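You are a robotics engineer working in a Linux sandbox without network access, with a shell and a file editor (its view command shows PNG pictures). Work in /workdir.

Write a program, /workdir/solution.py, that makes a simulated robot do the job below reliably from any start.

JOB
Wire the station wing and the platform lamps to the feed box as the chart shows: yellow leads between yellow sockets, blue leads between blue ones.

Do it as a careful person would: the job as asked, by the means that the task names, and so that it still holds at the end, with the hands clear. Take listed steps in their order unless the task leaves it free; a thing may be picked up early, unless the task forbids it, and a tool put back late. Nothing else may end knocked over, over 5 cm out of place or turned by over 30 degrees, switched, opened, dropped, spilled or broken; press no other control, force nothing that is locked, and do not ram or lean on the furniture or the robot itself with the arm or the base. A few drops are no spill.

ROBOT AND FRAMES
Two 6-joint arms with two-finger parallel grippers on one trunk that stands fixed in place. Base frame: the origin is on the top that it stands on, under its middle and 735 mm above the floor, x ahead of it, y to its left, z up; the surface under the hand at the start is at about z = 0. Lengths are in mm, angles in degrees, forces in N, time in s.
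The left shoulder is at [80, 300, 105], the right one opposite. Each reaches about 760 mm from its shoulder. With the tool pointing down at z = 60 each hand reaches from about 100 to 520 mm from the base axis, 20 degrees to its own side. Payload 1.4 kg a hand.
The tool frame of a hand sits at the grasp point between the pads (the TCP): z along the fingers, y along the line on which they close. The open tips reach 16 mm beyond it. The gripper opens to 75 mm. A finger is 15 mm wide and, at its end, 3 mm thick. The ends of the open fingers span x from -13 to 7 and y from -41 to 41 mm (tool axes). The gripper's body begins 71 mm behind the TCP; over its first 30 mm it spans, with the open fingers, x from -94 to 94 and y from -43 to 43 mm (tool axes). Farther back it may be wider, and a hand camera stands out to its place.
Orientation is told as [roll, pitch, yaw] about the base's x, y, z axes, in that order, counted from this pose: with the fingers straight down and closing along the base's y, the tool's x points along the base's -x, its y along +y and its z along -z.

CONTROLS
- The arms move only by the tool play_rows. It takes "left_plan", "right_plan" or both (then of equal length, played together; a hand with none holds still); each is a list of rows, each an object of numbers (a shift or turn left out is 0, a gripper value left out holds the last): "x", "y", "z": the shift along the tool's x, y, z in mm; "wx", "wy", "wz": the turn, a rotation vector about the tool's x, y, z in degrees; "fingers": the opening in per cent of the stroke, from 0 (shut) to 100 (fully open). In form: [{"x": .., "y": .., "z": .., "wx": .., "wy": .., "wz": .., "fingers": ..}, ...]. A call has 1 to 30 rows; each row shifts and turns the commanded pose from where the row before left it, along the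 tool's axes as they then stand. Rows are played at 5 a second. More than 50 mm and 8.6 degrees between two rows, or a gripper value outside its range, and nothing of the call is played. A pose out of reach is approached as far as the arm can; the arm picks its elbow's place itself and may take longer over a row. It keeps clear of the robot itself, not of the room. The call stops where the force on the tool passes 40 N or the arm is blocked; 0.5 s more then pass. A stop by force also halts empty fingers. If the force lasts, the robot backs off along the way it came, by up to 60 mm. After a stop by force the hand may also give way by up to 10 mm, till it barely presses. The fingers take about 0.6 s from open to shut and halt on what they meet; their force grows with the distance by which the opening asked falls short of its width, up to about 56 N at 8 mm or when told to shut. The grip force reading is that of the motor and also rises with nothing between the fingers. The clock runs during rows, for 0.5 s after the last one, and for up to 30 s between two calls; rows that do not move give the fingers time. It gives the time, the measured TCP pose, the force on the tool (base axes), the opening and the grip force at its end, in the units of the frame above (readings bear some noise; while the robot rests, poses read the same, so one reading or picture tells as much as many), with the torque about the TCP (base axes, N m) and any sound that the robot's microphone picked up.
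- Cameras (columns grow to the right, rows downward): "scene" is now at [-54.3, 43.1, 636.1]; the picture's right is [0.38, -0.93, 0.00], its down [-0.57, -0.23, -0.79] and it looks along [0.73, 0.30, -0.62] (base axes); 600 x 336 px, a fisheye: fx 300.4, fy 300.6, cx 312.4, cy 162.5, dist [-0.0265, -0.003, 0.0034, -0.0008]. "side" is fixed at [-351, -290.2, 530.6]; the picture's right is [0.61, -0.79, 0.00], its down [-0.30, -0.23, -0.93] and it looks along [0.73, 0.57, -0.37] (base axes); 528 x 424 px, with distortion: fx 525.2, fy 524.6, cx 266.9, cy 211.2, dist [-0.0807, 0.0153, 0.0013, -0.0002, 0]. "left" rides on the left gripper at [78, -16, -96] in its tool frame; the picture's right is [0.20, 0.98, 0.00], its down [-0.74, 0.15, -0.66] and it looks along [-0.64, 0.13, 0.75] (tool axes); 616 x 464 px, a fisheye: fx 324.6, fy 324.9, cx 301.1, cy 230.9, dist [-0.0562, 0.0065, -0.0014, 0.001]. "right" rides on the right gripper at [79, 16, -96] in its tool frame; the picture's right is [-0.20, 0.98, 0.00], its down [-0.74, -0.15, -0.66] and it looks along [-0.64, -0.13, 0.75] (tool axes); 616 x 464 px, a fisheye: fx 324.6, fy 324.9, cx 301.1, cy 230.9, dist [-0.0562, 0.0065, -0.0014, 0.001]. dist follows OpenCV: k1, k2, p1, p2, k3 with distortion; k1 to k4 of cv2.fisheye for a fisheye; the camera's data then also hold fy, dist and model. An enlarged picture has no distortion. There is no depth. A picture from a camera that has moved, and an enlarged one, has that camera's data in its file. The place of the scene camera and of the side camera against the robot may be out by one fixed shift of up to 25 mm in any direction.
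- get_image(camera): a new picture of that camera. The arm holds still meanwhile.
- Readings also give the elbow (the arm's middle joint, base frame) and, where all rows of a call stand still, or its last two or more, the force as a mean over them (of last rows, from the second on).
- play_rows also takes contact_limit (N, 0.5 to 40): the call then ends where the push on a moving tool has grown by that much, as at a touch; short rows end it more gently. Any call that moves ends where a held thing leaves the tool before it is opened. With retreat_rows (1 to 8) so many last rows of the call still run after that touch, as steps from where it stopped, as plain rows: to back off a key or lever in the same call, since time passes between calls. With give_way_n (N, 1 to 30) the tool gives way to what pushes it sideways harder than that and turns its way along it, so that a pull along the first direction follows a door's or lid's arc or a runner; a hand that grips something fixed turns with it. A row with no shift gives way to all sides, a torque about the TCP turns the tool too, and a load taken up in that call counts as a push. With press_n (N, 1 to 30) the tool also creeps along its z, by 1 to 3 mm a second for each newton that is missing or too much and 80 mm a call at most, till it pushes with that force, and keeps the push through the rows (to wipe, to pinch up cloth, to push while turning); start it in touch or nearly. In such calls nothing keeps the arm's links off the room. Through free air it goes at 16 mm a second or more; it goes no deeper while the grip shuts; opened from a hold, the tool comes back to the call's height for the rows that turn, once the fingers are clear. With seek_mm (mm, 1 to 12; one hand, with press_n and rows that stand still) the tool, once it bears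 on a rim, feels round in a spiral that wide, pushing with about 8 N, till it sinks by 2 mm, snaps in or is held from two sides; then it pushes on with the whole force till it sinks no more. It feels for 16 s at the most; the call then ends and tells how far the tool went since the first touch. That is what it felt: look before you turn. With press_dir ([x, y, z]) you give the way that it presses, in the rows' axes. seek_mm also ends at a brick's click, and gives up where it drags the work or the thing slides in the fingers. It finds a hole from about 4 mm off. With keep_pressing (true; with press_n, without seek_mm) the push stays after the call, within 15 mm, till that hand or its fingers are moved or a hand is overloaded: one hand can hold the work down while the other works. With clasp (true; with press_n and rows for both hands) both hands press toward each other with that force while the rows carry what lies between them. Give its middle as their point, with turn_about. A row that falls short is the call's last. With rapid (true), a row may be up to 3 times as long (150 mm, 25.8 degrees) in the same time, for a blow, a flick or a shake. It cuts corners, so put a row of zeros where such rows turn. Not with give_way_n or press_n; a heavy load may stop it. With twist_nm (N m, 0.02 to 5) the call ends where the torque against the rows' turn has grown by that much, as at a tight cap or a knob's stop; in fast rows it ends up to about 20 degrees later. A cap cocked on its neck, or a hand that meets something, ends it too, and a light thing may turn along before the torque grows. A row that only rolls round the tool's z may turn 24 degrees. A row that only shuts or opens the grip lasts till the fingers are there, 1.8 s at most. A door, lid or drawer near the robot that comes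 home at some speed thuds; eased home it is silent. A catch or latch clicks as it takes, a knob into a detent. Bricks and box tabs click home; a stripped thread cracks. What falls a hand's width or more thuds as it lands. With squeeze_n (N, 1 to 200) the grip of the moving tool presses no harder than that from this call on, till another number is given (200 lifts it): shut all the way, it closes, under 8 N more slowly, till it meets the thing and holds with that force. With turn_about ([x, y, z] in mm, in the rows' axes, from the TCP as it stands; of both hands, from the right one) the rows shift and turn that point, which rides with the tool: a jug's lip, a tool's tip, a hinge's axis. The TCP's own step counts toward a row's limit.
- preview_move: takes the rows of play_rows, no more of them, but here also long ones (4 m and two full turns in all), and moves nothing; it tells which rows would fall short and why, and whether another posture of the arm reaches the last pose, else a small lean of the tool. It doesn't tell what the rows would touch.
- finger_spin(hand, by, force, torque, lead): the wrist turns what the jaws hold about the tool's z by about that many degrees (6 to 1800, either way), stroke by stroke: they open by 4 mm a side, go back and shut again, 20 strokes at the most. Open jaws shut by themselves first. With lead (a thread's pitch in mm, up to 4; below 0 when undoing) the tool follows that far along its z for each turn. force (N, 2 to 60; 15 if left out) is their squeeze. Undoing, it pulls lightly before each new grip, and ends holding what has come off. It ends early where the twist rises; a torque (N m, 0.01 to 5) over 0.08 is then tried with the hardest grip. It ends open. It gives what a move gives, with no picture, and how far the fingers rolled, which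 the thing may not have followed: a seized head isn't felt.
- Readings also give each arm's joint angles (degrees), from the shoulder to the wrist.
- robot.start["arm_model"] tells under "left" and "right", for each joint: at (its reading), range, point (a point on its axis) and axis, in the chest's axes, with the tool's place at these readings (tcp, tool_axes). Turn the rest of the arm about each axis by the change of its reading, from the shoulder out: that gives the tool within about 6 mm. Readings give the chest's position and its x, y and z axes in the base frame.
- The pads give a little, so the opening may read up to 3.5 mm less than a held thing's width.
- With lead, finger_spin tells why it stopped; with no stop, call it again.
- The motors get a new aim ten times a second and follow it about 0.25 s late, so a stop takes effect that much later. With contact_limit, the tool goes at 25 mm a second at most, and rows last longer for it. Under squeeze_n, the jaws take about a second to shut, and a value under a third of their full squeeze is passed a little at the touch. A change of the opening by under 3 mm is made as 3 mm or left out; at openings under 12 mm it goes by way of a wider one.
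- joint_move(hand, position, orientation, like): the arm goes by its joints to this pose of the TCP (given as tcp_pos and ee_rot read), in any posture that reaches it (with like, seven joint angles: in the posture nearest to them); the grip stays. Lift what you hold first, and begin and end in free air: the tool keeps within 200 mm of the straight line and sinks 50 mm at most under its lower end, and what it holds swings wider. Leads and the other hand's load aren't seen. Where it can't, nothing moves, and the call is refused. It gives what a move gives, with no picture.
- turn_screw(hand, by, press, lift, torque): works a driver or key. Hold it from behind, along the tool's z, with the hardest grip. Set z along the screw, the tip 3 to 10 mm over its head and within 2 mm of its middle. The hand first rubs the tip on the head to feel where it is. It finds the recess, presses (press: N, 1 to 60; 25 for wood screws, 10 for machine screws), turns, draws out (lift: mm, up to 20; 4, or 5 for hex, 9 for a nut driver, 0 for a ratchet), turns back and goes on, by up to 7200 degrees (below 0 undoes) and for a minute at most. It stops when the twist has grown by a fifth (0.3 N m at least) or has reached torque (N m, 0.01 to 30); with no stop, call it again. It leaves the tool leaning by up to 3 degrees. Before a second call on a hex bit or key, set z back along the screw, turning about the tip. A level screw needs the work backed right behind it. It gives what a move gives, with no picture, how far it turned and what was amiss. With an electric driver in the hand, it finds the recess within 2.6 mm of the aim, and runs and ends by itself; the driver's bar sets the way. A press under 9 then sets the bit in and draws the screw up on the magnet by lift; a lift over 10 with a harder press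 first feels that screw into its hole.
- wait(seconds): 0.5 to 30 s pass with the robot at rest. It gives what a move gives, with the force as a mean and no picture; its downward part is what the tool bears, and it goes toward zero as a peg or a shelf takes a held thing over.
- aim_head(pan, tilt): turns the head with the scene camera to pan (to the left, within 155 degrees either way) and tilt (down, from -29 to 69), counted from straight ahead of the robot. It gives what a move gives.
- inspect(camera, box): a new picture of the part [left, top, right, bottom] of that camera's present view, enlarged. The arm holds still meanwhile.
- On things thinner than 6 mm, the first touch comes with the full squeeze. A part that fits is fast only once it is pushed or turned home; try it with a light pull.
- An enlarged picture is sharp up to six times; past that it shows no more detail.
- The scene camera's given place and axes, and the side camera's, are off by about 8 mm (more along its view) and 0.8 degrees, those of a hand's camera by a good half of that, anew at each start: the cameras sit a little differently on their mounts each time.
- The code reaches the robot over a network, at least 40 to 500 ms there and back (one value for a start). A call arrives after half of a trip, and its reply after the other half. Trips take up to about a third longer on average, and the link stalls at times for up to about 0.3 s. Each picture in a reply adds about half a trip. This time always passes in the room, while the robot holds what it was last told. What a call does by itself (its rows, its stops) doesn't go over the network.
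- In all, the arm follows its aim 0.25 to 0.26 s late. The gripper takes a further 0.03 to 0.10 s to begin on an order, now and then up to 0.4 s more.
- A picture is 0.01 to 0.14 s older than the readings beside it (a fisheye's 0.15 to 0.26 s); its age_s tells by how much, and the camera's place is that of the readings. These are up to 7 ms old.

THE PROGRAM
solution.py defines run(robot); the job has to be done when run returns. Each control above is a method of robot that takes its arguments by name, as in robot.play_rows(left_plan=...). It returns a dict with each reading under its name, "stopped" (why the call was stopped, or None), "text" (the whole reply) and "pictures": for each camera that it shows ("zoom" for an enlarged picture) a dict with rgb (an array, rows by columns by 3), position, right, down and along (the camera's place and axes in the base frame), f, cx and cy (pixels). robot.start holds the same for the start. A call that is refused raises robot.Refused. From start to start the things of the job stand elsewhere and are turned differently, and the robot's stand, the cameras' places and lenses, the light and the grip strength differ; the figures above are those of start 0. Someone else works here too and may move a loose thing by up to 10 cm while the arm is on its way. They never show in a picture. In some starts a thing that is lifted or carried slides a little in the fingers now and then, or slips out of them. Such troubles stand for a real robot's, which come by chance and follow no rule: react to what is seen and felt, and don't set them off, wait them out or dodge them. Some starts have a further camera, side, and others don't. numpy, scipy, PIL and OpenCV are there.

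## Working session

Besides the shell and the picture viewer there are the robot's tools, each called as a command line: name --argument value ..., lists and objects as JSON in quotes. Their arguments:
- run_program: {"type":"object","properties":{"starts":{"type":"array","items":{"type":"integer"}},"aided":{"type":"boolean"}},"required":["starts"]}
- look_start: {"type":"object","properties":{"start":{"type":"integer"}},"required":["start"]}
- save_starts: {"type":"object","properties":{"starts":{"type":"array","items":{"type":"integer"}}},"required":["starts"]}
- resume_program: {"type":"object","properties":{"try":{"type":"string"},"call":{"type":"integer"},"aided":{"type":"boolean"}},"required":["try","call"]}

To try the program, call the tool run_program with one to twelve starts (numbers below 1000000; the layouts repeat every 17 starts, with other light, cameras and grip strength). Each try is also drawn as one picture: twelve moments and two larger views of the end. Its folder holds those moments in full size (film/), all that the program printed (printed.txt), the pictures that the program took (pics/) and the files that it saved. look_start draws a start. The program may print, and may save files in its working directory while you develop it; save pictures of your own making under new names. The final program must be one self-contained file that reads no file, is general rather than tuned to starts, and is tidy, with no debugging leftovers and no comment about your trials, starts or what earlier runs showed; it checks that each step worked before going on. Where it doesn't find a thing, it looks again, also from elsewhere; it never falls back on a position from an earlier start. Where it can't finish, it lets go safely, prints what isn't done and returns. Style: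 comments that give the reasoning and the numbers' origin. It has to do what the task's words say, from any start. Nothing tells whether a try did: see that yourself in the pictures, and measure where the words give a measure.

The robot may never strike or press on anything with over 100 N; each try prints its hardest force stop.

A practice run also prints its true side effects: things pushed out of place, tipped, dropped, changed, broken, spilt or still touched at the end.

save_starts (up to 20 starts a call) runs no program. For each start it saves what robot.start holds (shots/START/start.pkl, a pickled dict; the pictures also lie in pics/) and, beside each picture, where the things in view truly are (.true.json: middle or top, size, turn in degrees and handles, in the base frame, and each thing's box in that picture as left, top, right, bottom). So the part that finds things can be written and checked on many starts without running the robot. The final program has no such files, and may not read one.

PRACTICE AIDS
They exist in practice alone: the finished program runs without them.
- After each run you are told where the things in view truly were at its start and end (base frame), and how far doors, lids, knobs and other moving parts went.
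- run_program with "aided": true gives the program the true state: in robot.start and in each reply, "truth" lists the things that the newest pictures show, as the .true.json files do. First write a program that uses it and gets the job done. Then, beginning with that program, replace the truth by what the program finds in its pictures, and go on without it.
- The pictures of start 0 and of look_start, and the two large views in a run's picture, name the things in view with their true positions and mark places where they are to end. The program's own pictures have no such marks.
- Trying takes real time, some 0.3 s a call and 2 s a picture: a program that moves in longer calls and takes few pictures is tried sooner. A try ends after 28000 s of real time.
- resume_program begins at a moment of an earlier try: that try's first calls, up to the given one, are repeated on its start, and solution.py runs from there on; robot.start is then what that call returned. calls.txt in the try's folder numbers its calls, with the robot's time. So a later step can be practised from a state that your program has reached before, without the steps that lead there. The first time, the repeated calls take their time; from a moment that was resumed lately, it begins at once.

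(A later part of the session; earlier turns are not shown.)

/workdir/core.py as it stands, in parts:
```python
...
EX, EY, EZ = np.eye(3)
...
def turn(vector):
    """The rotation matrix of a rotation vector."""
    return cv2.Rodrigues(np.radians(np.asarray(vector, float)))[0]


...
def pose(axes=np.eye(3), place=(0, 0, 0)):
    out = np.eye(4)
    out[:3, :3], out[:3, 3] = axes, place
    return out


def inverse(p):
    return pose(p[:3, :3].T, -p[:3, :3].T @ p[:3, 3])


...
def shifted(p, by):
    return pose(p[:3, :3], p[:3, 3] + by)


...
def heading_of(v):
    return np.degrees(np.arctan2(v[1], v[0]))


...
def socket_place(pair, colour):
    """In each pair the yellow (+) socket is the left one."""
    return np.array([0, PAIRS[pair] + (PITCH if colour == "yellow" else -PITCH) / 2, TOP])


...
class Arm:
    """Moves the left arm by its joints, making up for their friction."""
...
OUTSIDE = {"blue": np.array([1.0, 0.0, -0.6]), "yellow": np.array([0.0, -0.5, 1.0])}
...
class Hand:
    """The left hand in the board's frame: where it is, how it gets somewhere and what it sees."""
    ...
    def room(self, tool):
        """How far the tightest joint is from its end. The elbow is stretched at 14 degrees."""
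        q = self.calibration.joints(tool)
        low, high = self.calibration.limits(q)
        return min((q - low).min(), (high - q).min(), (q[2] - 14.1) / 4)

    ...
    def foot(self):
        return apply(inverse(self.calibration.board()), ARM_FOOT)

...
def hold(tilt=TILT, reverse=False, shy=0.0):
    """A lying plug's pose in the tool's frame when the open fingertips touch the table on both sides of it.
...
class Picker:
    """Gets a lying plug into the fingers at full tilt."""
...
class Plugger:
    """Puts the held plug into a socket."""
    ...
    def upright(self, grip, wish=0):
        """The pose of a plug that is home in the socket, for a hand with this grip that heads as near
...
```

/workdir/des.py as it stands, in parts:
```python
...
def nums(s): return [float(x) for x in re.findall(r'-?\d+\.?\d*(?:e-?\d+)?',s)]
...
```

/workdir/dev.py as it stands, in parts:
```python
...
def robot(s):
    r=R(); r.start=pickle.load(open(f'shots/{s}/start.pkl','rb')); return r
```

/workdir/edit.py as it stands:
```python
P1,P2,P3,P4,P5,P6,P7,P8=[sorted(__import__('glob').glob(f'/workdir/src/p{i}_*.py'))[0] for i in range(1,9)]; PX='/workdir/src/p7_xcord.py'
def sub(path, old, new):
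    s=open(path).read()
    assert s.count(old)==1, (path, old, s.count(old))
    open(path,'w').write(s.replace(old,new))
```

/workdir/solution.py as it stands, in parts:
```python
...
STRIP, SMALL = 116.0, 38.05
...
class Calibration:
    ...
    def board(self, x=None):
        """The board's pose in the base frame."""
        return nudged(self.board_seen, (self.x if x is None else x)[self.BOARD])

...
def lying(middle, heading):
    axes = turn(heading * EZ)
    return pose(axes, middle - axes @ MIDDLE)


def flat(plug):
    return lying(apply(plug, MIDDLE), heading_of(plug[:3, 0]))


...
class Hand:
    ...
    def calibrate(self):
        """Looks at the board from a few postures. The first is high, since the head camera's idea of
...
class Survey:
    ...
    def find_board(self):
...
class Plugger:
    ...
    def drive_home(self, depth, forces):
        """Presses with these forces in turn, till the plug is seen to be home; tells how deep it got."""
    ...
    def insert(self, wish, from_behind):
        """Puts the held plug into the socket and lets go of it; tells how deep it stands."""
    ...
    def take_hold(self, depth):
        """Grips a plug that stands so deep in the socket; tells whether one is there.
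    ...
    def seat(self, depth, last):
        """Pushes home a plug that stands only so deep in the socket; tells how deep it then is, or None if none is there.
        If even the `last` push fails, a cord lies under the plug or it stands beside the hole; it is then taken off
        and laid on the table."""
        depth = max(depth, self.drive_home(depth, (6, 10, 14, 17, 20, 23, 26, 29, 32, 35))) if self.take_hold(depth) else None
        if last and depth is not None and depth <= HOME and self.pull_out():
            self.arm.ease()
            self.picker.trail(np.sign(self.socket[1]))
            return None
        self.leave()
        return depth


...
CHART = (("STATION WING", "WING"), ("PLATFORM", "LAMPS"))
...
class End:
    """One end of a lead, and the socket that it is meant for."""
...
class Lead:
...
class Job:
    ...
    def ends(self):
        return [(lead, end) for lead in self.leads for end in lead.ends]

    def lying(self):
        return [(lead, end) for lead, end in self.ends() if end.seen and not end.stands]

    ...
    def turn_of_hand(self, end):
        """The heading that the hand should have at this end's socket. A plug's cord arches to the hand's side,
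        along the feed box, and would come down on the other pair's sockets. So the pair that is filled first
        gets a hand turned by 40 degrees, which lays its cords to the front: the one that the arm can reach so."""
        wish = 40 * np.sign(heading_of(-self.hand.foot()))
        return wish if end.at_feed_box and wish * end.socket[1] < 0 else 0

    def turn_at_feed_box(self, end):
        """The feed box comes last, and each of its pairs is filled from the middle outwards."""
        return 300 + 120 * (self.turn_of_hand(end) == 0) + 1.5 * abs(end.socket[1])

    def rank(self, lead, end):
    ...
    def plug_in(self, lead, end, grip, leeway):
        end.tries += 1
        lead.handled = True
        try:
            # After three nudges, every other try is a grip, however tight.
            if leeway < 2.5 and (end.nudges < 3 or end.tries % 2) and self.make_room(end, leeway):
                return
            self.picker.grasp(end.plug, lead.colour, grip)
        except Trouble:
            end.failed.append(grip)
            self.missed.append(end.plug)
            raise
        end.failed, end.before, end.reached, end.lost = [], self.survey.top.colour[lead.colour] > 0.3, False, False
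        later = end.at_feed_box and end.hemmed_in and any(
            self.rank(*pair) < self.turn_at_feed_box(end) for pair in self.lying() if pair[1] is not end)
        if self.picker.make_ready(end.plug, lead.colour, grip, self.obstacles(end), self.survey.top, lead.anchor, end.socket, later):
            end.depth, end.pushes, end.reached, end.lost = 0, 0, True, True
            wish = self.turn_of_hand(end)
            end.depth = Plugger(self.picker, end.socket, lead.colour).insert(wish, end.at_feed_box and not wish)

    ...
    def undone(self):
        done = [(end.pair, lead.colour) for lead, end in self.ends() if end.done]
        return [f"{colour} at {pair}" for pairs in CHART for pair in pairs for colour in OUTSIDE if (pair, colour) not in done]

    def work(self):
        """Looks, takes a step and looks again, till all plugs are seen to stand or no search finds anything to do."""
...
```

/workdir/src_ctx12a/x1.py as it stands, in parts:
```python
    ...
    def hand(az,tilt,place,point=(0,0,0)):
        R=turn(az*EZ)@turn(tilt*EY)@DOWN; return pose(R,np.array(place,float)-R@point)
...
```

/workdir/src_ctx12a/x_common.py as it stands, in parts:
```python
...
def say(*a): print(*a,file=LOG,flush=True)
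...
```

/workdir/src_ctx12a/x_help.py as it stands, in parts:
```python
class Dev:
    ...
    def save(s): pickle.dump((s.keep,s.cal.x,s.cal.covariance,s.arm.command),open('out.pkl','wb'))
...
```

View /workdir/v/a.png

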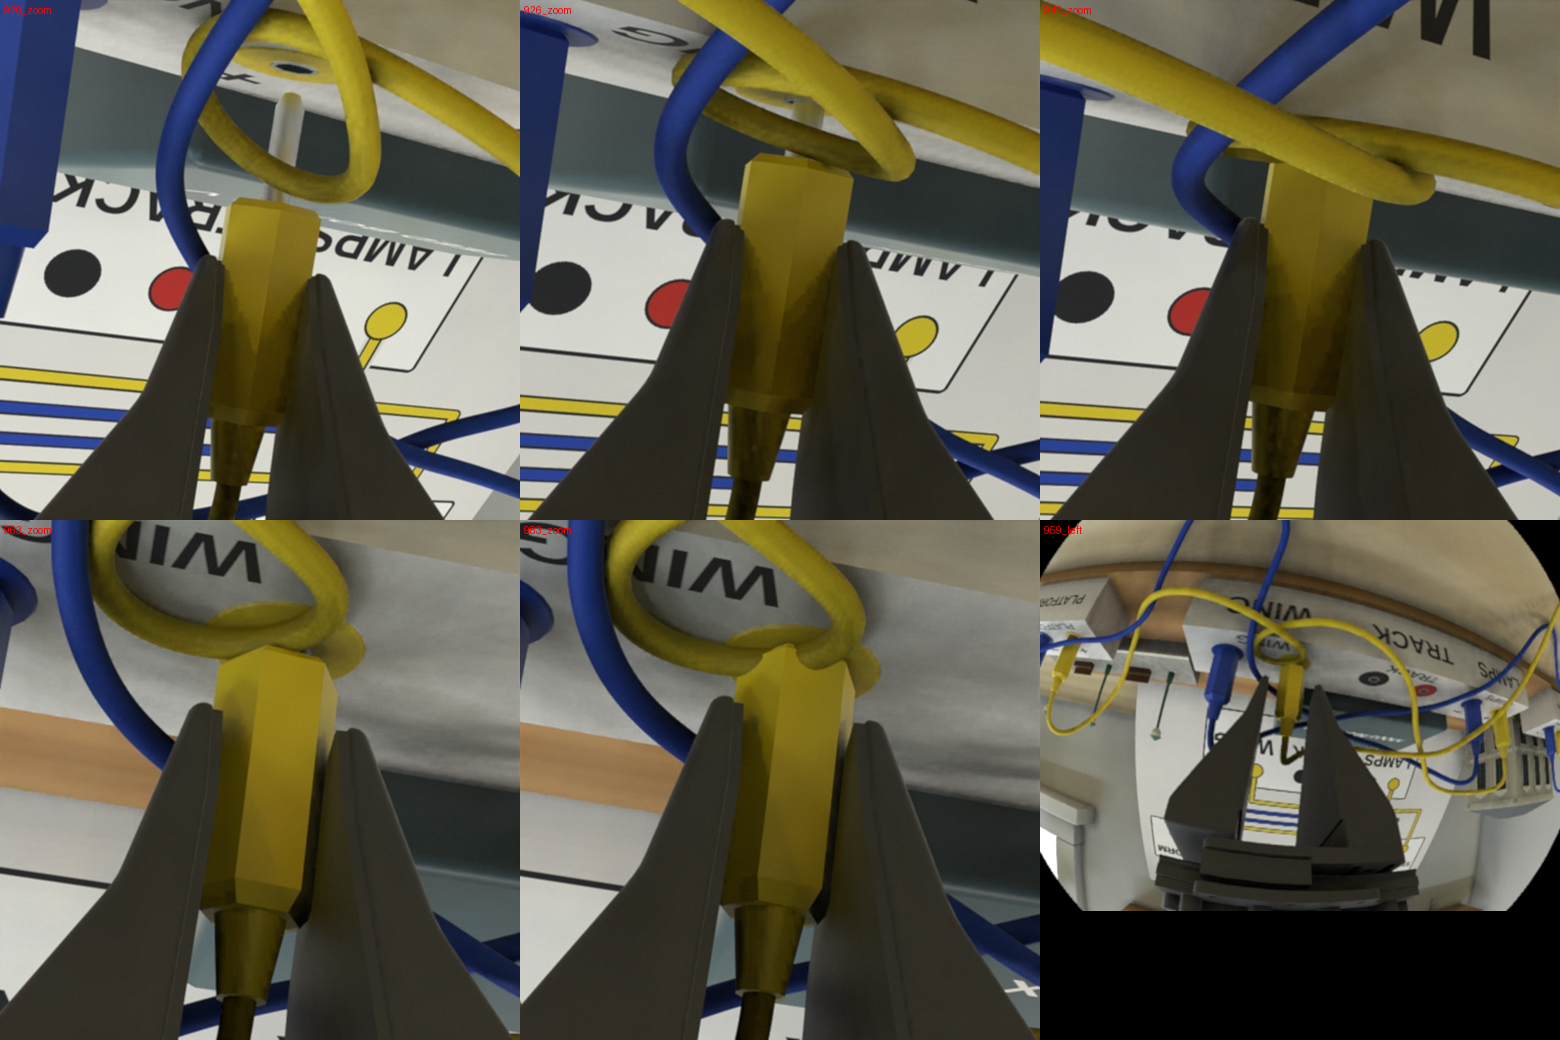

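```bash
cd /workdir && cp -r src src_ctx13 && cp solution.py v/solution_044.py && ls runs/042_start170 | head; cat pv4.py; python3 pv4.py runs/041_start* runs/042_start* | tail -70
```

```text
calls.txt
d001_survey.jpg
d002_find.jpg
d003_lying.jpg
d004_lying.jpg
d005_lying.jpg
d006_held.jpg
d007_held.jpg
d008_aim.jpg
d009_held.jpg
import sys,re
for d in sys.argv[1:]:
    L=[l.strip() for l in open(d+'/log.txt') if not l.startswith(('    ~','  survey','    option'))]
    for i,l in enumerate(L):
        if l.startswith('REGRIP'):
            j=next(k for k in range(i,len(L)) if L[k].startswith(('SOCKET','TROUBLE')))
            p=next(L[k] for k in range(i,0,-1) if L[k].startswith('PLUG')); h0=next(L[k] for k in range(i,0,-1) if L[k].startswith('held'))
            bad=L[j].startswith('TROUBLE'); h=[x for x in L[i:j] if x.startswith('held')]; ids=[x.split()[1] for x in L[i:j] if x.startswith('#')]
            f=lambda s:re.sub(r'\s+',' ',s.replace('. ',' ').replace('.]',']').replace('[ ','['))
            pv=[x for x in L[i:j] if x.startswith('pivoted')]
            print('BAD' if bad else 'ok ',d[-3:],ids,p.split()[1][0]+p.split()[2][0],re.search(r'\((.*?),',p).group(1),f(l[10:]),'|',f(h0[5:-4]),'>',f(h[0][5:-4]) if h else '', '|',f(pv[0].split(']')[1].split('[')[0]) if pv else '')
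ok  166 ['50'] yP -15 [-90 -160 6] 84 | [-3 -49 -2] [0.1 -0.9 0.4] 0.73 11.2 > [0 3 1] [1.7 -0.8 -3.6] 0.86 11.0 |  1.8 12.2 
ok  166 ['68'] yS 15 [-150 80 6] -57 | [-0 -19 -0] [0.4 -0.8 1.1] 0.81 11.4 > [-1 2 0] [1.7 -0.7 -1.6] 0.92 11.4 |  1.9 12.4 
ok  166 ['98'] yW 15 [-270 140 6] -177 | [-0 -20 -0] [2 -0.2 1.7] 0.84 11.3 > [3 1 -2] [2.4 -0.4 -2 ] 0.84 11.3 |  1.2 12.2 
ok  166 ['117'] bW 5 [-90 80 6] -49 | [-0 -29 -0] [0.8 -0.4 0.9] 0.78 11.2 > [30 1 -1] [1.6 -0.3 -1.8] 0.79 10.1 |  1.9 12.2 
BAD 166 ['133'] bL 15 [-130 60 6] 110 | [ 0 -19 0] [-0.7 -0.4 0.7] 0.77 11.4 > [7 3 -0] [-4.4 -0.4 -1.4] 0.84 11.2 |  0.9 12.4 
ok  166 ['157'] yL -5 [-110 -60 6] 117 | [-0 -39 -0] [-0.5 -0.4 2.8] 0.84 11.4 > [-0 3 -0] [-0.7 -0.3 1.1] 0.88 11.8 |  1.2 12.4 
BAD 167 ['7'] bS -5 [-230 -20 6] -88 | [ 0 -39 0] [-1.9 -0.7 1.1] 0.81 11.3 > [-1 2 1] [-5.4 -0.7 0.2] 0.86 11.9 |  1.9 12.4 
ok  167 ['19'] yP 15 [-270 -40 6] 124 | [ 1 -11 0] [-1.5 -0.6 2.6] 0.84 11.9 > [-1 4 0] [-2.6 -0.6 0.2] 0.91 11.9 |  -0.0 12.4 
ok  167 ['36'] bS 15 [-290 -20 6] -99 | [-0 -20 1] [1.1 -0.5 1.3] 0.77 11.3 > [-1 0 1] [-1.2 -0.5 0.8] 0.88 11.9 |  0.9 12.4 
ok  167 ['57'] yS 15 [-130 20 6] -70 | [-0 -19 0] [0.3 -0.2 2.1] 0.86 11.6 > [-0 1 0] [0.3 -0.3 0.5] 0.93 11.9 |  1.6 12.2 
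ok  167 ['77'] bP -5 [-90 -120 6] 92 | [ 4 -39 1] [-2.5 0.1 -0 ] 0.77 11.3 > [0 1 1] [-1.4 0.1 -2.1] 0.91 11.3 |  1.5 12.4 
ok  167 ['94'] yW 15 [-150 20 6] -70 | [ 1 -20 0] [0.5 0 1.8] 0.87 11.6 > [-2 -3 1] [0.8 0.1 0.9] 0.93 11.9 |  1.3 12.4 
ok  167 ['133'] bW 15 [-90 0 6] -72 | [-0 -19 0] [-0.5 0.1 1.3] 0.81 11.6 > [-1 2 1] [4.1 0.2 -0 ] 0.92 11.6 |  2.2 12.4 
ok  167 ['172'] yL 15 [-110 -40 6] 107 | [ 0 -19 0] [-1.4 -0.1 0.3] 0.83 11.3 > [1 3 1] [-1.8 -0.1 0.8] 0.88 11.9 |  0.8 12.4 
ok  168 ['7'] bS -15 [-210 -20 6] -70 | [-1 -50 0] [0.4 1 0.1] 0.81 11.2 > [1 -2 1] [-1.7 1.1 2 ] 0.89 11.8 |  -1.9 12.2 
BAD 168 ['31'] yP 15 [-210 0 6] 139 | [ 1 -19 1] [-1.3 0.6 2 ] 0.89 11.5 > [3 -6 0] [-0.8 0.6 1.5] 0.81 11.8 |  2.7 12.5 
ok  168 ['39'] bP 5 [-170 -100 6] 91 | [ 0 -29 0] [-1.7 1.3 1.3] 0.76 11.5 > [-0 3 0] [-1.5 1.4 -0.4] 0.9 11.8 |  -0.5 12.5 
ok  168 ['62'] yS 5 [-110 80 6] -46 | [ 0 -30 -0] [0.4 1 3.2] 0.83 11.5 > [-0 0 0] [0.5 1.1 -0.6] 0.93 11.5 |  0.9 12.5 
ok  168 ['78'] yP 34.0 [-250 -20 6] 161 | [1 -6 0] [0.1 0.8 1.6] 0.83 11.8 > [3 -4 0] [-0.7 0.8 1.7] 0.84 11.8 |  0.2 12.2 
ok  168 ['106'] yW 5 [-250 160 6] 166 | [ 2 -30 -0] [2.2 0.6 -0.2] 0.81 11.2 > [1 0 2] [3 0.8 -3.3] 0.9 10.8 |  -0.4 12.0 
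ok  168 ['125'] bW -5 [-90 60 6] -52 | [-0 -40 -0] [0.9 0.6 0.5] 0.74 11.2 > [-1 1 1] [2.5 0.7 -2.7] 0.92 11.2 |  -0.5 12.2 
ok  169 ['20'] yP -5 [-110 -40 6] 60 | [ 1 -40 0] [1.7 -0.9 1.7] 0.85 11.3 > [1 -1 0] [3.7 -0.8 -1.7] 0.9 11.3 |  -0.1 12.2 
ok  169 ['95'] bL 15 [-210 40 6] 121 | [-1 -20 -0] [-0.1 -0.8 2 ] 0.82 11.5 > [-0 2 0] [0.4 -0.7 0.7] 0.9 11.5 |  0.9 12.2 
ok  169 ['112'] yL 5 [-90 -40 6] 64 | [ 0 -29 -0] [0.4 -0.9 3.5] 0.9 11.5 > [-6 1 -1] [1 -0.9 0.9] 0.87 11.5 |  0.6 12.2 
BAD 169 ['159'] bW -5 [-150 0 6] -121 | [-1 -39 -0] [-2 -1 2.4] 0.82 11.5 > [6 -1 1] [-3.5 0.8 6.4] 0.4 11.5 |  0.3 12.2 
BAD 169 [] bW 15 [-190 20 6] -154 | [ 4 -28 1] [-0.3 -1 0.1] 0.8 11.3 >  |  -0.8 12.2 
ok  170 ['7'] bS -15 [-230 20 6] -66 | [-1 -49 -0] [0.1 -1.6 -0.9] 0.76 11.3 > [-1 1 0] [-1 -1.6 0.4] 0.9 11.5 |  1.2 12.2 
ok  170 ['39'] yP -15 [-150 -20 6] 115 | [ 0 -48 -0] [-0.6 -1 1 ] 0.84 11.3 > [-1 -2 -0] [-2.2 -1 1.9] 0.88 11.8 |  -0.2 12.2 
ok  170 ['57'] yS 15 [-110 20 6] -62 | [-0 -20 -0] [2.4 -0.8 2.3] 0.85 11.5 > [-1 -2 0] [1.3 -0.8 1 ] 0.93 11.5 |  1.0 12.2 
ok  170 ['93'] yW 15 [-150 40 6] -57 | [-1 -20 -0] [0.8 -0.6 1.1] 0.88 11.3 > [-1 -3 0] [-0.6 -0.6 1.4] 0.93 11.5 |  1.4 12.2 
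BAD 170 ['183'] bW -5 [-90 0 6] -66 | [-0 -39 0] [-2.6 -0.4 2.5] 0.81 11.5 > [32 -14 4] [-3.1 -0.4 4.8] 0.78 10.3 |  0.9 12.2 
BAD 170 ['189'] bW 15 [-110 -60 6] -84 | [30 -20 5] [0.2 -0.4 1.2] 0.75 10.1 > [32 0 -0] [1.6 -0 0.1] 0.3 10.1 |  1.5 10.8 
BAD 170 ['195'] bW 15 [-110 -80 6] -90 | [31 -20 5] [0.9 -0.4 1.9] 0.7 10.1 > [30 -1 -0] [-4 -0.3 0.2] 0.23 10.1 |  1.1 10.8 
BAD 170 ['201'] bW 15 [-110 -80 6] -91 | [28 -19 5] [0.6 -0.5 0.9] 0.7 10.1 > [34 -14 5] [-3.1 -0.9 -3 ] 0.23 9.8 |  1.7 10.8 
BAD 170 [] bW 15 [-110 -80 6] -91 | [14 -19 3] [0.2 -0.5 0.8] 0.8 10.8 >  |  1.0 10.8 
BAD 170 ['213'] bW 15 [-110 -100 6] -98 | [27 -19 5] [0.2 -0.4 1.5] 0.69 10.1 > [1 -9 3] [-4.3 -0.5 -7.1] 0.22 9.4 |  1.8 10.8 
BAD 170 [] bW 15 [-110 -100 6] -95 | [27 -20 5] [0.2 -0.5 0.7] 0.74 10.1 >  |  1.4 10.8 
ok  171 ['31'] yS 5 [-190 60 6] -58 | [-1 -29 -0] [-0.8 -0.8 1.7] 0.85 11.1 > [-1 1 1] [-1.2 -0.8 0.6] 0.93 11.6 |  1.3 12.2 
ok  171 ['51'] bS -15 [-130 -20 6] -69 | [ 0 -50 -1] [1.9 -0.8 0.6] 0.84 11.1 > [-0 2 -0] [-0.1 -0.7 -2.2] 0.91 10.8 |  0.3 10.5 
ok  171 ['71'] yP -15 [-170 20 6] 135 | [ 1 -48 0] [-0.7 -0.7 1.4] 0.85 11.1 > [0 1 -1] [-3 -0.7 -3.3] 0.79 9.7 |  3.2 12.2 
ok  171 ['95'] yP 15 [-190 20 6] 140 | [-0 -19 -0] [-0.5 -0.5 2.5] 0.84 11.3 > [-0 -4 0] [-0.2 -0.4 0.7] 0.87 11.3 |  1.9 12.4 
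ok  171 ['114'] yW 5 [-130 80 6] -52 | [ 0 -29 -0] [-0.1 -0.5 3.3] 0.83 11.3 > [-1 -2 0] [0.9 -0.4 1.3] 0.93 11.6 |  0.8 12.4 
ok  171 ['139'] bW 15 [-110 0 6] -76 | [-0 -20 -1] [-0.3 -0.4 0.4] 0.83 11.3 > [-0 1 -1] [-0.1 -0.4 -2.4] 0.93 11.3 |  1.7 12.2 
BAD 171 ['181'] yL -5 [-130 -60 6] 123 | [ 0 -39 -0] [-0.2 -0.4 2.7] 0.86 11.1 > [-0 -11 -0] [0.3 -0.4 1.8] 0.82 11.3 |  1.3 12.4 
ok  171 ['188'] yL 34.0 [-150 -20 6] 123 | [1 -9 -0] [-1 -0.4 1.4] 0.83 11.3 > [0 1 -1] [-0.7 -0.4 0.7] 0.89 11.6 |  0.3 12.4 
BAD 174 ['11'] bS -25 [-110 -20 6] -78 | [ 4 -59 2] [2 -0.5 0.7] 0.77 11.2 > [-2 -10 -0] [0.5 -0.6 1.2] 0.9 11.5 |  0.3 12.2 
ok  174 ['17'] yP -15 [-130 -80 6] 108 | [-0 -49 -0] [-0.5 -0.3 0.4] 0.84 11.2 > [-2 3 -0] [2.8 -0.3 0.1] 0.89 11.5 |  1.3 12.2 
ok  174 ['35'] bS 15 [-130 0 6] -47 | [11 -19 2] [1.1 -0.3 2.3] 0.85 11.2 > [33 4 -1] [2.2 -0.3 0.5] 0.81 10.5 |  -0.7 10.8 
ok  174 ['49'] yS 15 [-150 80 6] -94 | [-0 -19 -0] [-0.4 -0.1 1.2] 0.91 11.5 > [0 2 0] [-2.1 -0.1 0.5] 0.92 11.9 |  1.5 12.2 
ok  174 ['82'] yW 15 [-230 100 6] -141 | [ 0 -19 -0] [-1.1 -0.1 1.4] 0.87 11.5 > [31 3 -1] [-3.2 -0.1 1.7] 0.83 10.1 |  0.5 12.2 
ok  174 ['103'] bW -5 [-110 20 6] -109 | [-1 -40 0] [2.9 -0.1 1.9] 0.84 11.2 > [1 1 0] [2.5 -0.1 0.6] 0.93 11.5 |  -2.9 12.2 
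ok  174 ['148'] yL 15 [-110 -40 6] 105 | [ 0 -19 -0] [-0.6 -0.1 1.9] 0.88 11.5 > [-1 0 0] [-2.3 -0.2 0.9] 0.87 11.9 |  0.8 12.2 
ok  177 ['6'] yP 5 [-190 -120 6] -163 | [ 0 -29 -0] [-0.1 -1.3 2.2] 0.75 11.4 > [-2 1 1] [0.8 -1.4 -1.6] 0.82 11.4 |  0.2 12.3 
ok  177 ['26'] bS 15 [-90 60 6] -93 | [ 0 -19 0] [0.3 -1.2 1 ] 0.79 11.4 > [-0 3 -0] [-1.2 -1.2 0.1] 0.81 11.8 |  -1.1 12.3 
ok  177 ['77'] bL 15 [-190 20 6] 81 | [ 0 -20 -0] [0.9 -0.8 1 ] 0.79 11.4 > [-0 -2 -0] [1.1 -0.8 0.5] 0.8 11.4 |  1.2 12.3 
ok  177 ['105'] yL 15 [-90 0 6] 68 | [ 1 -20 -0] [1.2 -0.7 1.7] 0.83 11.4 > [1 -1 -1] [2 -0.8 0.3] 0.87 11.4 |  1.7 12.1 
ok  181 ['31'] bS 15 [-90 -20 6] -75 | [ 0 -20 -0] [-0.5 -0.9 1.1] 0.79 11.4 > [-6 2 1] [-2.2 -0.7 -0.1] 0.91 11.6 |  1.5 12.4 
ok  181 ['59'] yS 5 [-190 60 6] -59 | [-0 -29 -0] [-0.5 -0.8 1.7] 0.83 11.2 > [-2 -1 0] [-2.5 -0.7 1.6] 0.9 11.8 |  0.9 12.2 
BAD 181 [] yW 5 [-230 140 6] 173 | [-1 -28 -0] [0.4 -0.5 1.9] 0.82 11.2 >  |  4.4 12.0 
BAD 181 ['121'] yW 15 [-270 160 6] 174 | [ 0 -19 -0] [0.7 -0.5 1.6] 0.83 11.4 > [0 -6 -1] [0.8 -0.5 1.7] 0.81 11.6 |  2.0 12.0 
ok  181 ['128'] bW 15 [-130 0 6] -76 | [-0 -19 -0] [-0.3 -0.5 2.6] 0.88 11.6 > [-3 0 -0] [-1.8 -0.4 1.5] 0.92 11.8 |  2.0 12.4 
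ok  181 ['144'] yW 15 [-290 80 6] -162 | [ 2 -19 -0] [-1.2 -0.5 2.3] 0.79 11.4 > [1 -5 -0] [-1.4 -0.5 2.4] 0.8 11.8 |  2.0 12.4 
ok  183 ['6'] bP -15 [-170 -20 6] 136 | [ 1 -49 1] [-0.6 -0.1 -1.1] 0.83 11.8 > [0 -0 0] [-2.5 -0 1.1] 0.93 11.8 |  1.2 12.2 
BAD 183 ['28'] bS 5 [-110 -20 6] -63 | [ 1 -33 -0] [-1.3 -0.2 1.3] 0.85 12.0 > [-7 2 0] [-5.7 -0.2 0.9] 0.89 11.6 |  1.0 12.0 
ok  183 ['67'] yP -5 [-90 -160 6] 79 | [ 1 -35 0] [-2.8 0 2 ] 0.85 11.8 > [-1 -4 0] [-2.9 0 0.8] 0.92 11.8 |  2.2 12.4 
ok  183 ['88'] yS 15 [-150 80 6] -57 | [-0 -20 0] [0.5 -0 2.7] 0.88 11.8 > [-1 2 0] [-0.6 -0.1 1.1] 0.93 11.8 |  1.6 12.2 
ok  183 ['109'] yW 15 [-270 140 6] -179 | [ 1 -19 0] [-0.4 0.1 2.5] 0.87 11.8 > [4 1 0] [-0.3 0.1 -0.9] 0.92 11.8 |  2.2 12.2 
ok  183 ['126'] bW 5 [-90 80 6] -53 | [ 0 -29 0] [0.6 -0 2.8] 0.84 11.8 > [29 1 -0] [2 -0.1 -1.2] 0.77 10.2 |  2.8 12.2 
ok  183 ['147'] bL 15 [-110 40 6] 102 | [ 0 -19 0] [0.8 -0.1 2.5] 0.88 11.8 > [1 2 -0] [-0.8 -0.1 1.2] 0.9 11.8 |  1.4 12.2 
ok  183 ['170'] yL -5 [-130 -100 6] 110 | [ 1 -38 0] [-1.5 -0.2 2.7] 0.88 11.8 > [4 3 -0] [-2.8 -0.1 -0.1] 0.91 11.8 |  1.3 12.4 
```

```bash
cd /workdir && for d in runs/04[123]_start*; do f=$(ls $d/log*.txt 2>/dev/null | head -1); [ -z "$f" ] && continue; echo "$(basename $d) $(grep -E 'SOCKET|INSERTED|SEATED' $f | awk '/SOCKET/{printf " %d:", $2} /INSERTED/{printf "%s%s", $3, ($2=="True"?"":"n")} /SEATED/{printf " S%.1f%s", $3, ($2=="True"?"":"n")}')"; done
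```

```text
041_start152  197:14.1 -197:13.9 -231:13.4 231: 231:14.0 60:13.7 94:13.6
041_start153  197:13.9 -197:14.2 231:14.1 -231:13.6 -60:14.0 60:13.9 94:13.8 -94:12.9 S16.3n
041_start154  -197:14.5 231:14.1 -231:14.1 197:14.1 -60: -60:14.1 -94:13.7 60:14.0 94:14.2
041_start155  -197:14.0 197:14.0 -231:13.6 231:14.1 -60:14.0 -94:13.8 60:13.0 94:13.9
041_start156  -197:13.8 197:13.7 231:13.7 -231:13.8 -60:14.4 -94:13.9 60:13.9 94:13.7
041_start157  -197:13.8 197:14.0 231:14.1 -231:13.8 -60:13.9 -94:13.9 60:13.8 94:14.1
041_start158  -197:13.8 197:9.9n S13.0 -231:13.7 231:13.8 -60:13.9 -94:13.8 60:14.0 94:13.8
041_start159  -197:13.8 197:14.0 -231:13.7 231:14.0 -60:13.3 -94:13.7 60:13.7 94:13.8
041_start160  -197:13.7 197:14.3 -231:13.9 231:14.0 60:14.0 94:13.8 -60:14.0 -94:14.1
041_start161  -197:14.1 197:14.1 231:14.0 -231:13.8 -60:13.7 -94:13.9 60:13.6 94:14.0n
041_start163  197:11.2n S13.7 -197:13.7 231:12.1n S13.5n -231:13.2 -60:14.0 -94:13.8 60:13.7 94:13.8
041_start164  -197:13.6 197:13.8 231:14.1 -231:13.8
042_start162  -197:13.8 -231:12.7 S13.7n 231:13.8 197: 197:12.8n S12.8 S13.3n -60:13.9 60:13.9 -94:14.1 94:13.4
042_start165  -197:13.8 197:9.4n S13.6 -231:13.7 231:14.0 -60:13.7 -94: -94:14.1 60:13.8 94:13.9
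042_start166  -231:14.2 197:14.0 -197:14.7 231:14.3n -60:14.0 -94:14.0 60:14.2 94:13.8
042_start167  -197:13.9 197:14.0 231:13.5 -231:13.8 -60:10.1n S12.9 S13.2n -94:13.9 60:13.6 94:13.8
042_start168  197:14.7 -231:13.9 231:13.9 -197:10.4n S13.7 -60:14.0 -94:13.6 60:13.2 94:13.9
042_start169  197:14.0 -197:14.1 -231:13.6 231:13.9 60:13.9 94:13.9 -60:14.0 -94:13.7
042_start170  197:14.1n -197:14.1 231:14.0 -231:13.7 -60:14.1 60:13.9 94:13.9
042_start171  231:14.1 197:14.1 -197: -231:13.5 -197:14.4 -60:14.1 -94:14.0 60:13.2 94:13.9
042_start174  -197:14.0 197:13.8 231:14.1 -231:13.5 -60:13.7 -94:13.1 60:13.8 94:13.8
042_start177  -197:13.8 197:14.2 -231:13.4 231:13.9 60:13.9 94:13.1 -60:13.9 -94:13.7
042_start181  -197:13.4 197:9.4n S13.5 231:12 S14.5n -231:13.9 -94:14.4 -60:13.8 60:13.9 94:13.9
042_start183  -231:13.2 197:14.1 -197:14.0 231:14.0 -60:13.9 -94:13.9 60:13.8 94:13.9
043_start179  -197:14.0 -231:10.3n S13.5 231:14.4 -60:13.9 60:13.8 -94:13.9 94:14.0
043_start180  -197:14.3 -231:13.8 231:14.0 -94:13.9 60:13.2 -60:14.0 94: 94:13.8 197:14.0
043_start184  -197: 231:14.1 -231: 197:14.0 -60:13.6 -94:
043_start185  -231:13.4 -197:14.0 231:14.3 197:14.0 -60:13.7 -94:13.8 60:13.9 94:13.9
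043_start186  197:13.4 -197: -231:13.8 231:14.2 -197:13.7 60:13.8 94:13.9 -60:13.8 -94: -94:13.8
043_start187  -197:13.8 197:13.9 231:14.0 -231:14.1 -60:14.0 -94:14.0 60:13.9 94:14.0
043_start188  197: -231:13.9 197:14.1 231:14.2 -197:9.4n S13.8 60:13.9 94:14.6 -94:14.0
043_start191  -197:13.7 231:14.3 -231:13.8 197:13.8 -60:13.8 -94:13.8 60:13.4 94:13.9
043_start193  -197:14.1 -231:13.0 231: 197:14.2 -60:13.9 -94:13.9 60:13.8 94:13.5 231:14.6
043_start198  -197:14.0 197: 231:9.9n S13.8 -231:14.0 -94:13.8 60:14.0 94:14.0 -60:14.1 197:14.0
043_start200  -231:14.0 197:13.9 231:14.1 -197:11.8n S13.0 -60:14.1 60:14.0 -94:13.9 94:14.0
043_start204  -197:13.8 197:14.1 231:14.0 -231:14.2 -60:14.1 60:13.9 94:13.9 -94:14.0
```

```bash
cd /workdir && cat > forces.py <<'E'
import sys,re
for d in sys.argv[1:]:
    try: L=[l.strip() for l in open(d+'/log.txt')]
    except OSError: continue
    out=[];f=None;snap=None
    for l in L:
        if l.startswith('SOCKET'): y=round(float(l.split()[1]));f=snap=None
        if l.startswith('SEAT ') and 'pulled' not in l: y=round(float(l.split()[1]));f=snap=None
        if l.startswith('press'): f=l.split()[1]
        if l.startswith('HEARD') and 'snap' in l and snap is None: snap=f
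        if l.startswith('INSERTED'): out.append(f"{y}:{snap or 'n'+str(f)}")
        if l.startswith('SEATED'): out.append(f"[S{y}:{snap or 'n'+str(f)}/{f} {l.split()[2][:4]}]")
    if any('[S' in o for o in out): print(d[5:],' '.join(out))
E
python3 forces.py runs/03[1-9]_start* runs/04[0-3]_start*
```

```text
031_start138 -198:8 198:20 [S198:n35/35 12.7] [S198:n35/35 12.7] -232:12 232:16 [S232:n32/32 13.0] [S232:n32/32 13.0] -61:18 -95:12 61:10 95:16
031_start139 -198:16 198:14 232:n14 [S232:17/20 14.6] -232:18 -61:16 -95:20 61:10 95:16
031_start144 -198:14 198:14 -232:18 232:8 -61:18 -95:16 61:16 [S61:n35/35 12.6] [S61:n35/35 12.6] 95:12
031_start147 -198:10 198:10 232:12 -232:8 -61:12 -95:12 61:n22 [S61:20/29 12] [S61:n35/35 12.6] 95:12
031_start151 198:n12 [S198:23/32 12] [S198:n6/6 15.1] -198:n22 -232:10 232:8 -95:12 -61:n22 61:n22 [S61:14/20 13.5] 95:12
034_start138 198:10 [S198:n6/6 13.2] -232:12
035_start136 198:10 232:18 -232:8 -61:18 61:14 -95:n22 [S-95:14/17 16.5] -198:10
039_start136 198:10 -198:12 232:20 -232:8 -61:16 -95:16 [S61:n35/35 7] [S61:n35/35 7] 95:12
039_start140 -198:14 198:12 [S232:n35/35 7] [S232:10/14 13.2] -232:14
039_start143 -198:10 198:16 -232:14 232:8 61:14 95:8 -61:10 [S-95:n35/35 7] [S-95:n35/35 7]
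040_start144 [S61:n35/35 12.6]
041_start153 198:14 -198:14 232:18 -232:14 -61:14 61:14 95:12 -95:22 [S-95:n6/6 16.2]
041_start158 -198:14 198:n22 [S198:14/20 13.0] -232:12 232:14 -61:18 -95:12 61:12 95:18
041_start163 198:n22 [S198:14/14 13.7] -198:14 232:n22 [S232:n17/17 13.5] -232:10 -61:12 -95:10 61:12 95:12
042_start162 -198:16 -232:20 [S-232:n14/14 13.7] 232:14 198:n22 [S198:14/35 12.7] [S198:n14/14 13.3] -61:18 61:18 -95:14 95:16
042_start165 -198:12 198:n22 [S198:20/20 13.6] -232:14 232:16 -61:12 -95:14 61:14 95:10
042_start167 -198:18 198:20 232:20 -232:16 -61:n22 [S-61:20/35 12.9] [S-61:n6/6 13.1] -95:14 61:18 95:16
042_start168 198:10 -232:18 232:16 -198:n22 [S-198:17/17 13.6] -61:22 -95:10 61:10 95:20
042_start181 -198:12 198:n22 [S198:14/14 13.4] 232:12 [S232:n6/6 14.5] -232:20 -95:18 -61:12 61:14 95:12
043_start179 -198:12 -232:n22 [S-232:20/20 13.4] 232:16 -61:14 61:18 -95:14 95:12
043_start188 -232:12 198:18 232:14 -198:n22 [S-198:17/17 13.7] 61:16 95:20 -95:14
043_start198 -198:16 232:n22 [S232:14/17 13.8] -232:14 -95:20 61:18 95:12 -61:16 198:20
043_start200 -232:20 198:20 232:16 -198:n22 [S-198:14/14 13.0] -61:22 61:20 -95:18 95:16
```

```bash
cd /workdir && python3 - <<'E'
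from PIL import Image, ImageDraw
d='runs/044_start214/pics/'
ids=['880_zoom','881_zoom','883_zoom','914_left','918_left','992_zoom']
W=500
out=Image.new('RGB',(W*3,760))
for k,i in enumerate(ids):
    im=Image.open(d+i+'.png').convert('RGB'); im.thumbnail((W,380))
    ImageDraw.Draw(im).text((4,4),i,fill='red'); out.paste(im,((k%3)*W,(k//3)*380))
out.save('v/a.png')
E
cat src/x_resume.py; cat dev.py; cat src/x_common.py src/x_limit.py
```

```text
import re, glob, json
from itertools import takewhile
def run(robot):
    cfg = json.load(open('/workdir/resume.json')); t = robot.start['t']
    for d in cfg['runs']:
        L = open(f'/workdir/runs/{d}/log.txt').read().split('\n')
        at = [i for i, l in enumerate(L) if l.startswith('PLUG') and abs(float(l.split()[-1]) - t) < 0.06] or [i for i, l in enumerate(L) if l.startswith(f'    ~ {t} ')]
        if at: break
    at = at[0]; nums = lambda s: [float(v) for v in re.findall(r'-?\d+\.?\d*(?:e-?\d+)?', s)]
    job = Job(robot); job.arm.adrift = True
    b = nums(next(l for l in L if l.startswith('board')))
    job.survey.board = pose(turn(b[3] * EZ), b[:3])
    recs = []
    with open(f'/workdir/runs/{d}/meta.pkl', 'rb') as f:
        while True:
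            try: recs.append(pickle.load(f))
            except EOFError: break
    job.survey.camera = next(r['camera'] for r in recs if r['tag'] == 'survey')
    start = dict(robot.start); start['pictures'] = robot.get_image(camera='left')['pictures']; robot.start = start
    job.hand = Hand(robot, job.arm, job.survey.board); job.picker = Picker(job.hand); cal = job.hand.calibration
    snap = [r for r in recs if r['tag'] == 'state' and abs(r['t'] - t) < 0.06]
    if snap:
        cal.x, cal.covariance, job.missed = snap[-1]['x'], snap[-1]['cov'], snap[-1]['missed']
        for colour, handled, ends in snap[-1]['leads']:
            lead = Lead.__new__(Lead); lead.colour, lead.handled, lead.ends = colour, handled, []
            for e in ends:
                end = End(e['plug'], e['pair'], colour); end.__dict__.update(e); lead.ends.append(end)
            job.leads.append(lead)
    else:
        k = next(i for i, l in enumerate(L) if l.startswith('cal'))
        cal.x = np.array(nums(' '.join(L[k:k + 3]).split(']')[0])); cal.covariance *= 0.05
        for colour in OUTSIDE:
            for pairs in CHART:
                lead = Lead.__new__(Lead); lead.colour, lead.handled, lead.ends = colour, False, []
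                for pair in pairs:
                    later = [l for l in L[at:] if l.startswith(f'PLUG {colour} {pair} [')]
                    v = nums(later[0]) if later else [0, 0, 0, 0]
                    end = End(lying(np.array(v[:3]), v[3]), pair, colour)
                    if not later: end.depth, end.stands = 13.8, True
                    lead.ends.append(end)
                job.leads.append(lead)
    for lead, end in job.ends():
        went = [i for i, l in enumerate(L[:at]) if l.startswith(f'PLUG {lead.colour} {end.pair} [') and any(x.startswith('  SOCKET') for x in takewhile(lambda x: not x.startswith('PLUG'), L[i + 1:]))]
        if went:
            n = [l.split()[1] for l in L[:went[-1]] if l.endswith(' survey')][-1]; r = next(r for r in recs if r['name'] == f'd{int(n):03d}_survey.jpg')
            p = Picture.__new__(Picture); p.rgb = cv2.imread(f'/workdir/runs/{d}/' + r['name'])[..., ::-1].astype(np.float32)
            p.size, p.read, p.focal, p.centre, p.fisheye = np.array(p.rgb.shape[1::-1]), r['read'], r['focal'], r['centre'], r['fisheye']
            end.before = TopView([p], r["camera"], *Survey.AREA).colour[lead.colour] > 0.3; end.lost = end.depth == 0; end.reached = True
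    steps, choose = [cfg['steps']], job.choose
    class Done(Exception): pass
    def limited():
        steps[0] -= 1
        if steps[0] < 0: raise Done
        return choose()
    job.choose = limited
    exec(cfg.get('code', ''), globals(), dict(job=job))
    with suppress(Done): job.work()
    say('FINAL', [(end.pair[:1] + lead.colour[0], round(float(end.depth or 0), 1)) for lead, end in job.ends()])
import core
core.say=lambda *a:None; core.say_if=lambda *a:None; core.dump=lambda *a,**k:None
from core import *
import pickle
np.set_printoptions(precision=2,suppress=True,linewidth=200)
class R: pass
def robot(s):
    r=R(); r.start=pickle.load(open(f'shots/{s}/start.pkl','rb')); return r
import pickle,os
np.set_printoptions(precision=2,suppress=True,linewidth=200)
LOG=open('log.txt','w'); DUMPS=[0]; META=open('meta.pkl','wb')
def say(*a): print(*a,file=LOG,flush=True)
def dump(tag,p,**extra):
    DUMPS[0]+=1; name=f'd{DUMPS[0]:03d}_{tag}.jpg'
    cv2.imwrite(name,p.rgb[...,::-1].astype(np.uint8),[cv2.IMWRITE_JPEG_QUALITY,95,cv2.IMWRITE_JPEG_SAMPLING_FACTOR,cv2.IMWRITE_JPEG_SAMPLING_FACTOR_444])
    pickle.dump(dict(name=name,tag=tag,focal=p.focal,centre=p.centre,read=p.read,fisheye=p.fisheye,**extra),META); META.flush()
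    say('   #',DUMPS[0],tag)
def say_if(c,*a):
    if c: say(*a)
def snapshot(job):
    c=job.hand.calibration
    pickle.dump(dict(name='d000_state',tag='state',t=job.arm.reply['t'],x=c.x,cov=c.covariance,missed=job.missed,leads=[(l.colour,l.handled,[{k:v for k,v in e.__dict__.items() if k!='before'} for e in l.ends]) for l in job.leads]),META); META.flush()
LAST=[None]
PATIENCE=2200
```

View /workdir/v/a.png

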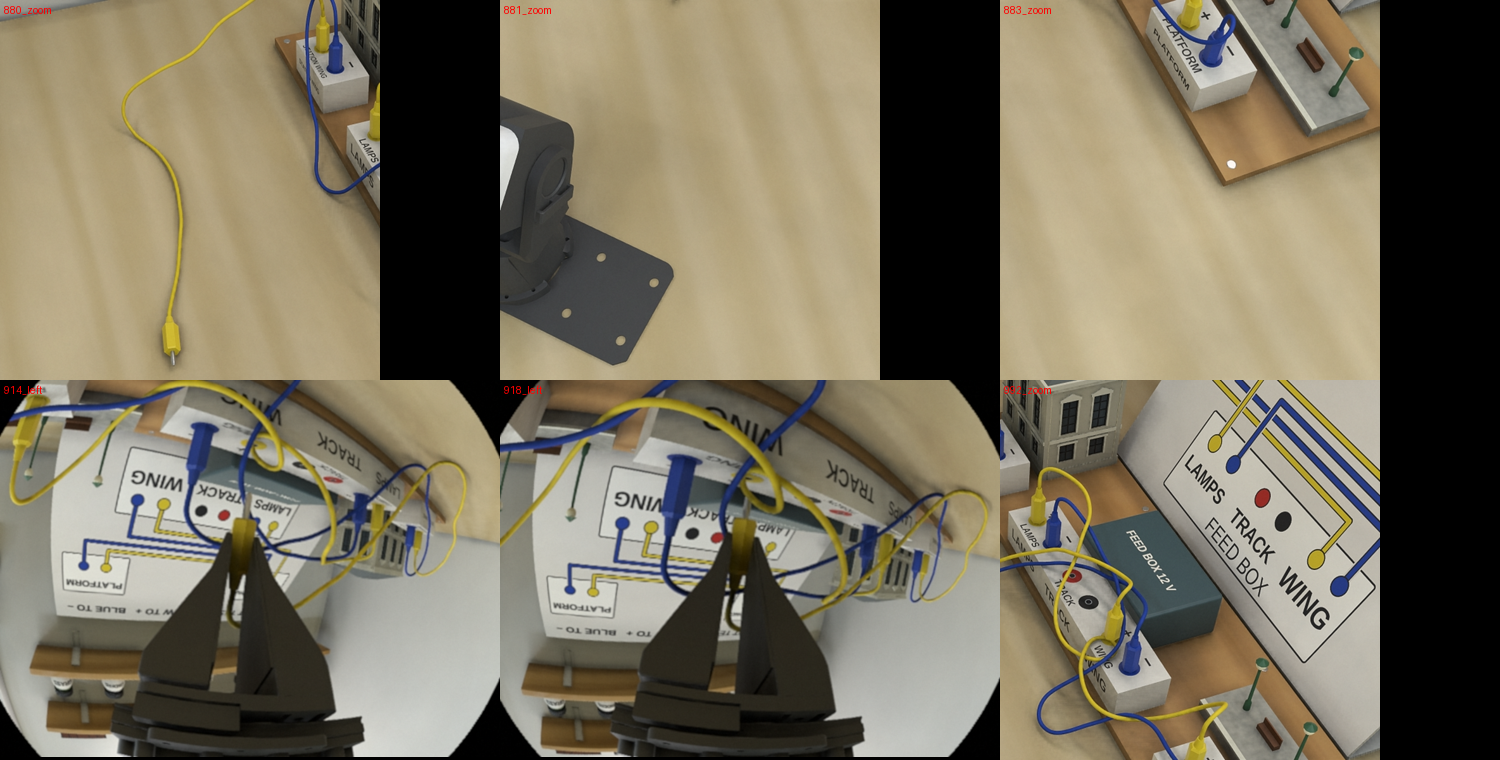

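```bash
cd /workdir && cat > t41.py <<'E'
from dev import *
import re,glob
for s,d in ((0,'042_start170'),(7,'042_start177'),(4,'042_start174')):
    L=open(f'runs/{d}/log.txt').read().split('\n'); nums=lambda s:[float(v) for v in re.findall(r'-?\d+\.?\d*(?:e-?\d+)?',s)]
    b=nums(next(l for l in L if l.startswith('board'))); r=robot(0); arm=Arm(r); hand=Hand(r,arm,pose(turn(b[3]*EZ),b[:3])); pk=Picker(hand)
    w=40*np.sign(heading_of(-hand.foot()))
    for pair in ('WING','LAMPS'):
        for c in OUTSIDE:
            so=socket_place(pair,c); wish=w if w*so[1]<0 else 0
            home=Plugger(pk,so,c).upright(hold(),wish)
            stops=[home[:3,2]*100+120*EZ]+[home[:3,2]*-12+h*EZ for h in (120,85,50)]
            print(s,pair,c,wish,round(heading_of(-home[:3,2])),[round(hand.room(shifted(home@inverse(hold()),st))) for st in stops])
E
python3 t41.py
```

```text
0 WING blue 40.0 40 [28, 25, 26, 28]
0 WING yellow 40.0 40 [28, 24, 26, 28]
0 LAMPS blue 0 0 [23, 19, 21, 23]
0 LAMPS yellow 0 0 [21, 17, 19, 21]
7 WING blue 0 0 [21, 19, 21, 22]
7 WING yellow 0 0 [23, 21, 22, 24]
7 LAMPS blue -40.0 -40 [29, 26, 28, 29]
7 LAMPS yellow -40.0 -40 [28, 26, 28, 29]
4 WING blue 40.0 40 [16, 25, 27, 29]
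4 WING yellow 40.0 40 [24, 26, 28, 30]
4 LAMPS blue 0 0 [28, 26, 28, 30]
4 LAMPS yellow 0 0 [27, 25, 27, 29]
```

```bash
cd /workdir && python3 - <<'E'
from edit import *
sub(P8, '''        """The feed box comes last, and each of its pairs is filled from the middle outwards."""
        return 300 + 120 * (self.turn_of_hand(end) == 0) + 1.5 * abs(end.socket[1])''',
'''        """The feed box comes last, and each of its pairs is filled from the middle outwards.
        The second pair waits till a plug of the first has been gone for six times in vain."""
        return 300 + 400 * (self.turn_of_hand(end) == 0) + 1.5 * abs(end.socket[1])''')
sub(P8, '''            wish = self.turn_of_hand(end)
            end.depth = Plugger(self.picker, end.socket, lead.colour).insert(wish, end.at_feed_box and not wish)''',
'''            # Once the feed box's other pair has a plug, a cord hangs about this socket.
            hung = end.at_feed_box and any(-STRIP < y * np.sign(end.socket[1]) < 0 for _, y, _ in self.hand.taken)
            end.depth = Plugger(self.picker, end.socket, lead.colour).insert(self.turn_of_hand(end), hung)''')
sub(P7, '''        depth = max(depth, self.drive_home(depth, (6, 10, 14, 17, 20, 23, 26, 29, 32, 35))) if self.take_hold(depth) else None''',
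'''        # A socket takes 25 N at most; with much more than that, a cord under the plug would be squashed flat.
        depth = max(depth, self.drive_home(depth, (6, 10, 14, 17, 20, 23, 26, 29))) if self.take_hold(depth) else None''')
E
cat > src/x_resume2.py <<'E'
def run(robot):
    t = robot.start['t']
    job = Job(robot); job.arm.adrift = True
    start = dict(robot.start); start['pictures'] = robot.get_image(camera='left')['pictures']; robot.start = start
    job.survey.find_board()
    say('board', job.survey.board[:3, 3], heading_of(job.survey.board[:3, 0]))
    job.hand = Hand(robot, job.arm, job.survey.board); job.picker = Picker(job.hand)
    for colour in OUTSIDE:
        for pairs in CHART:
            lead = Lead.__new__(Lead); lead.colour, lead.handled, lead.ends = colour, True, []
            for pair in pairs:
                end = End(lying(np.array([-200., 0, 5.6]), 0), pair, colour)
                end.depth, end.stands = 13.8, True
                if (pair, colour) == ('WING', 'yellow'):
                    end.depth, end.stands = (9.0, True) if t > 1200 else (None, False)
                    end.reached = end.lost = t > 1200
                lead.ends.append(end)
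            job.leads.append(lead)
    job.hand.taken = [end.socket for _, end in job.ends() if end.stands]
    job.hand.calibrate()
    job.work()
    say('FINAL', [(end.pair[:1] + lead.colour[0], round(float(end.depth or 0), 1)) for lead, end in job.ends()])
    print(job.undone())
E
python3 build.py src/x_common.py src/x_limit.py src/x_resume2.py && python3 -m py_compile solution.py
```

```text
(no output)
```

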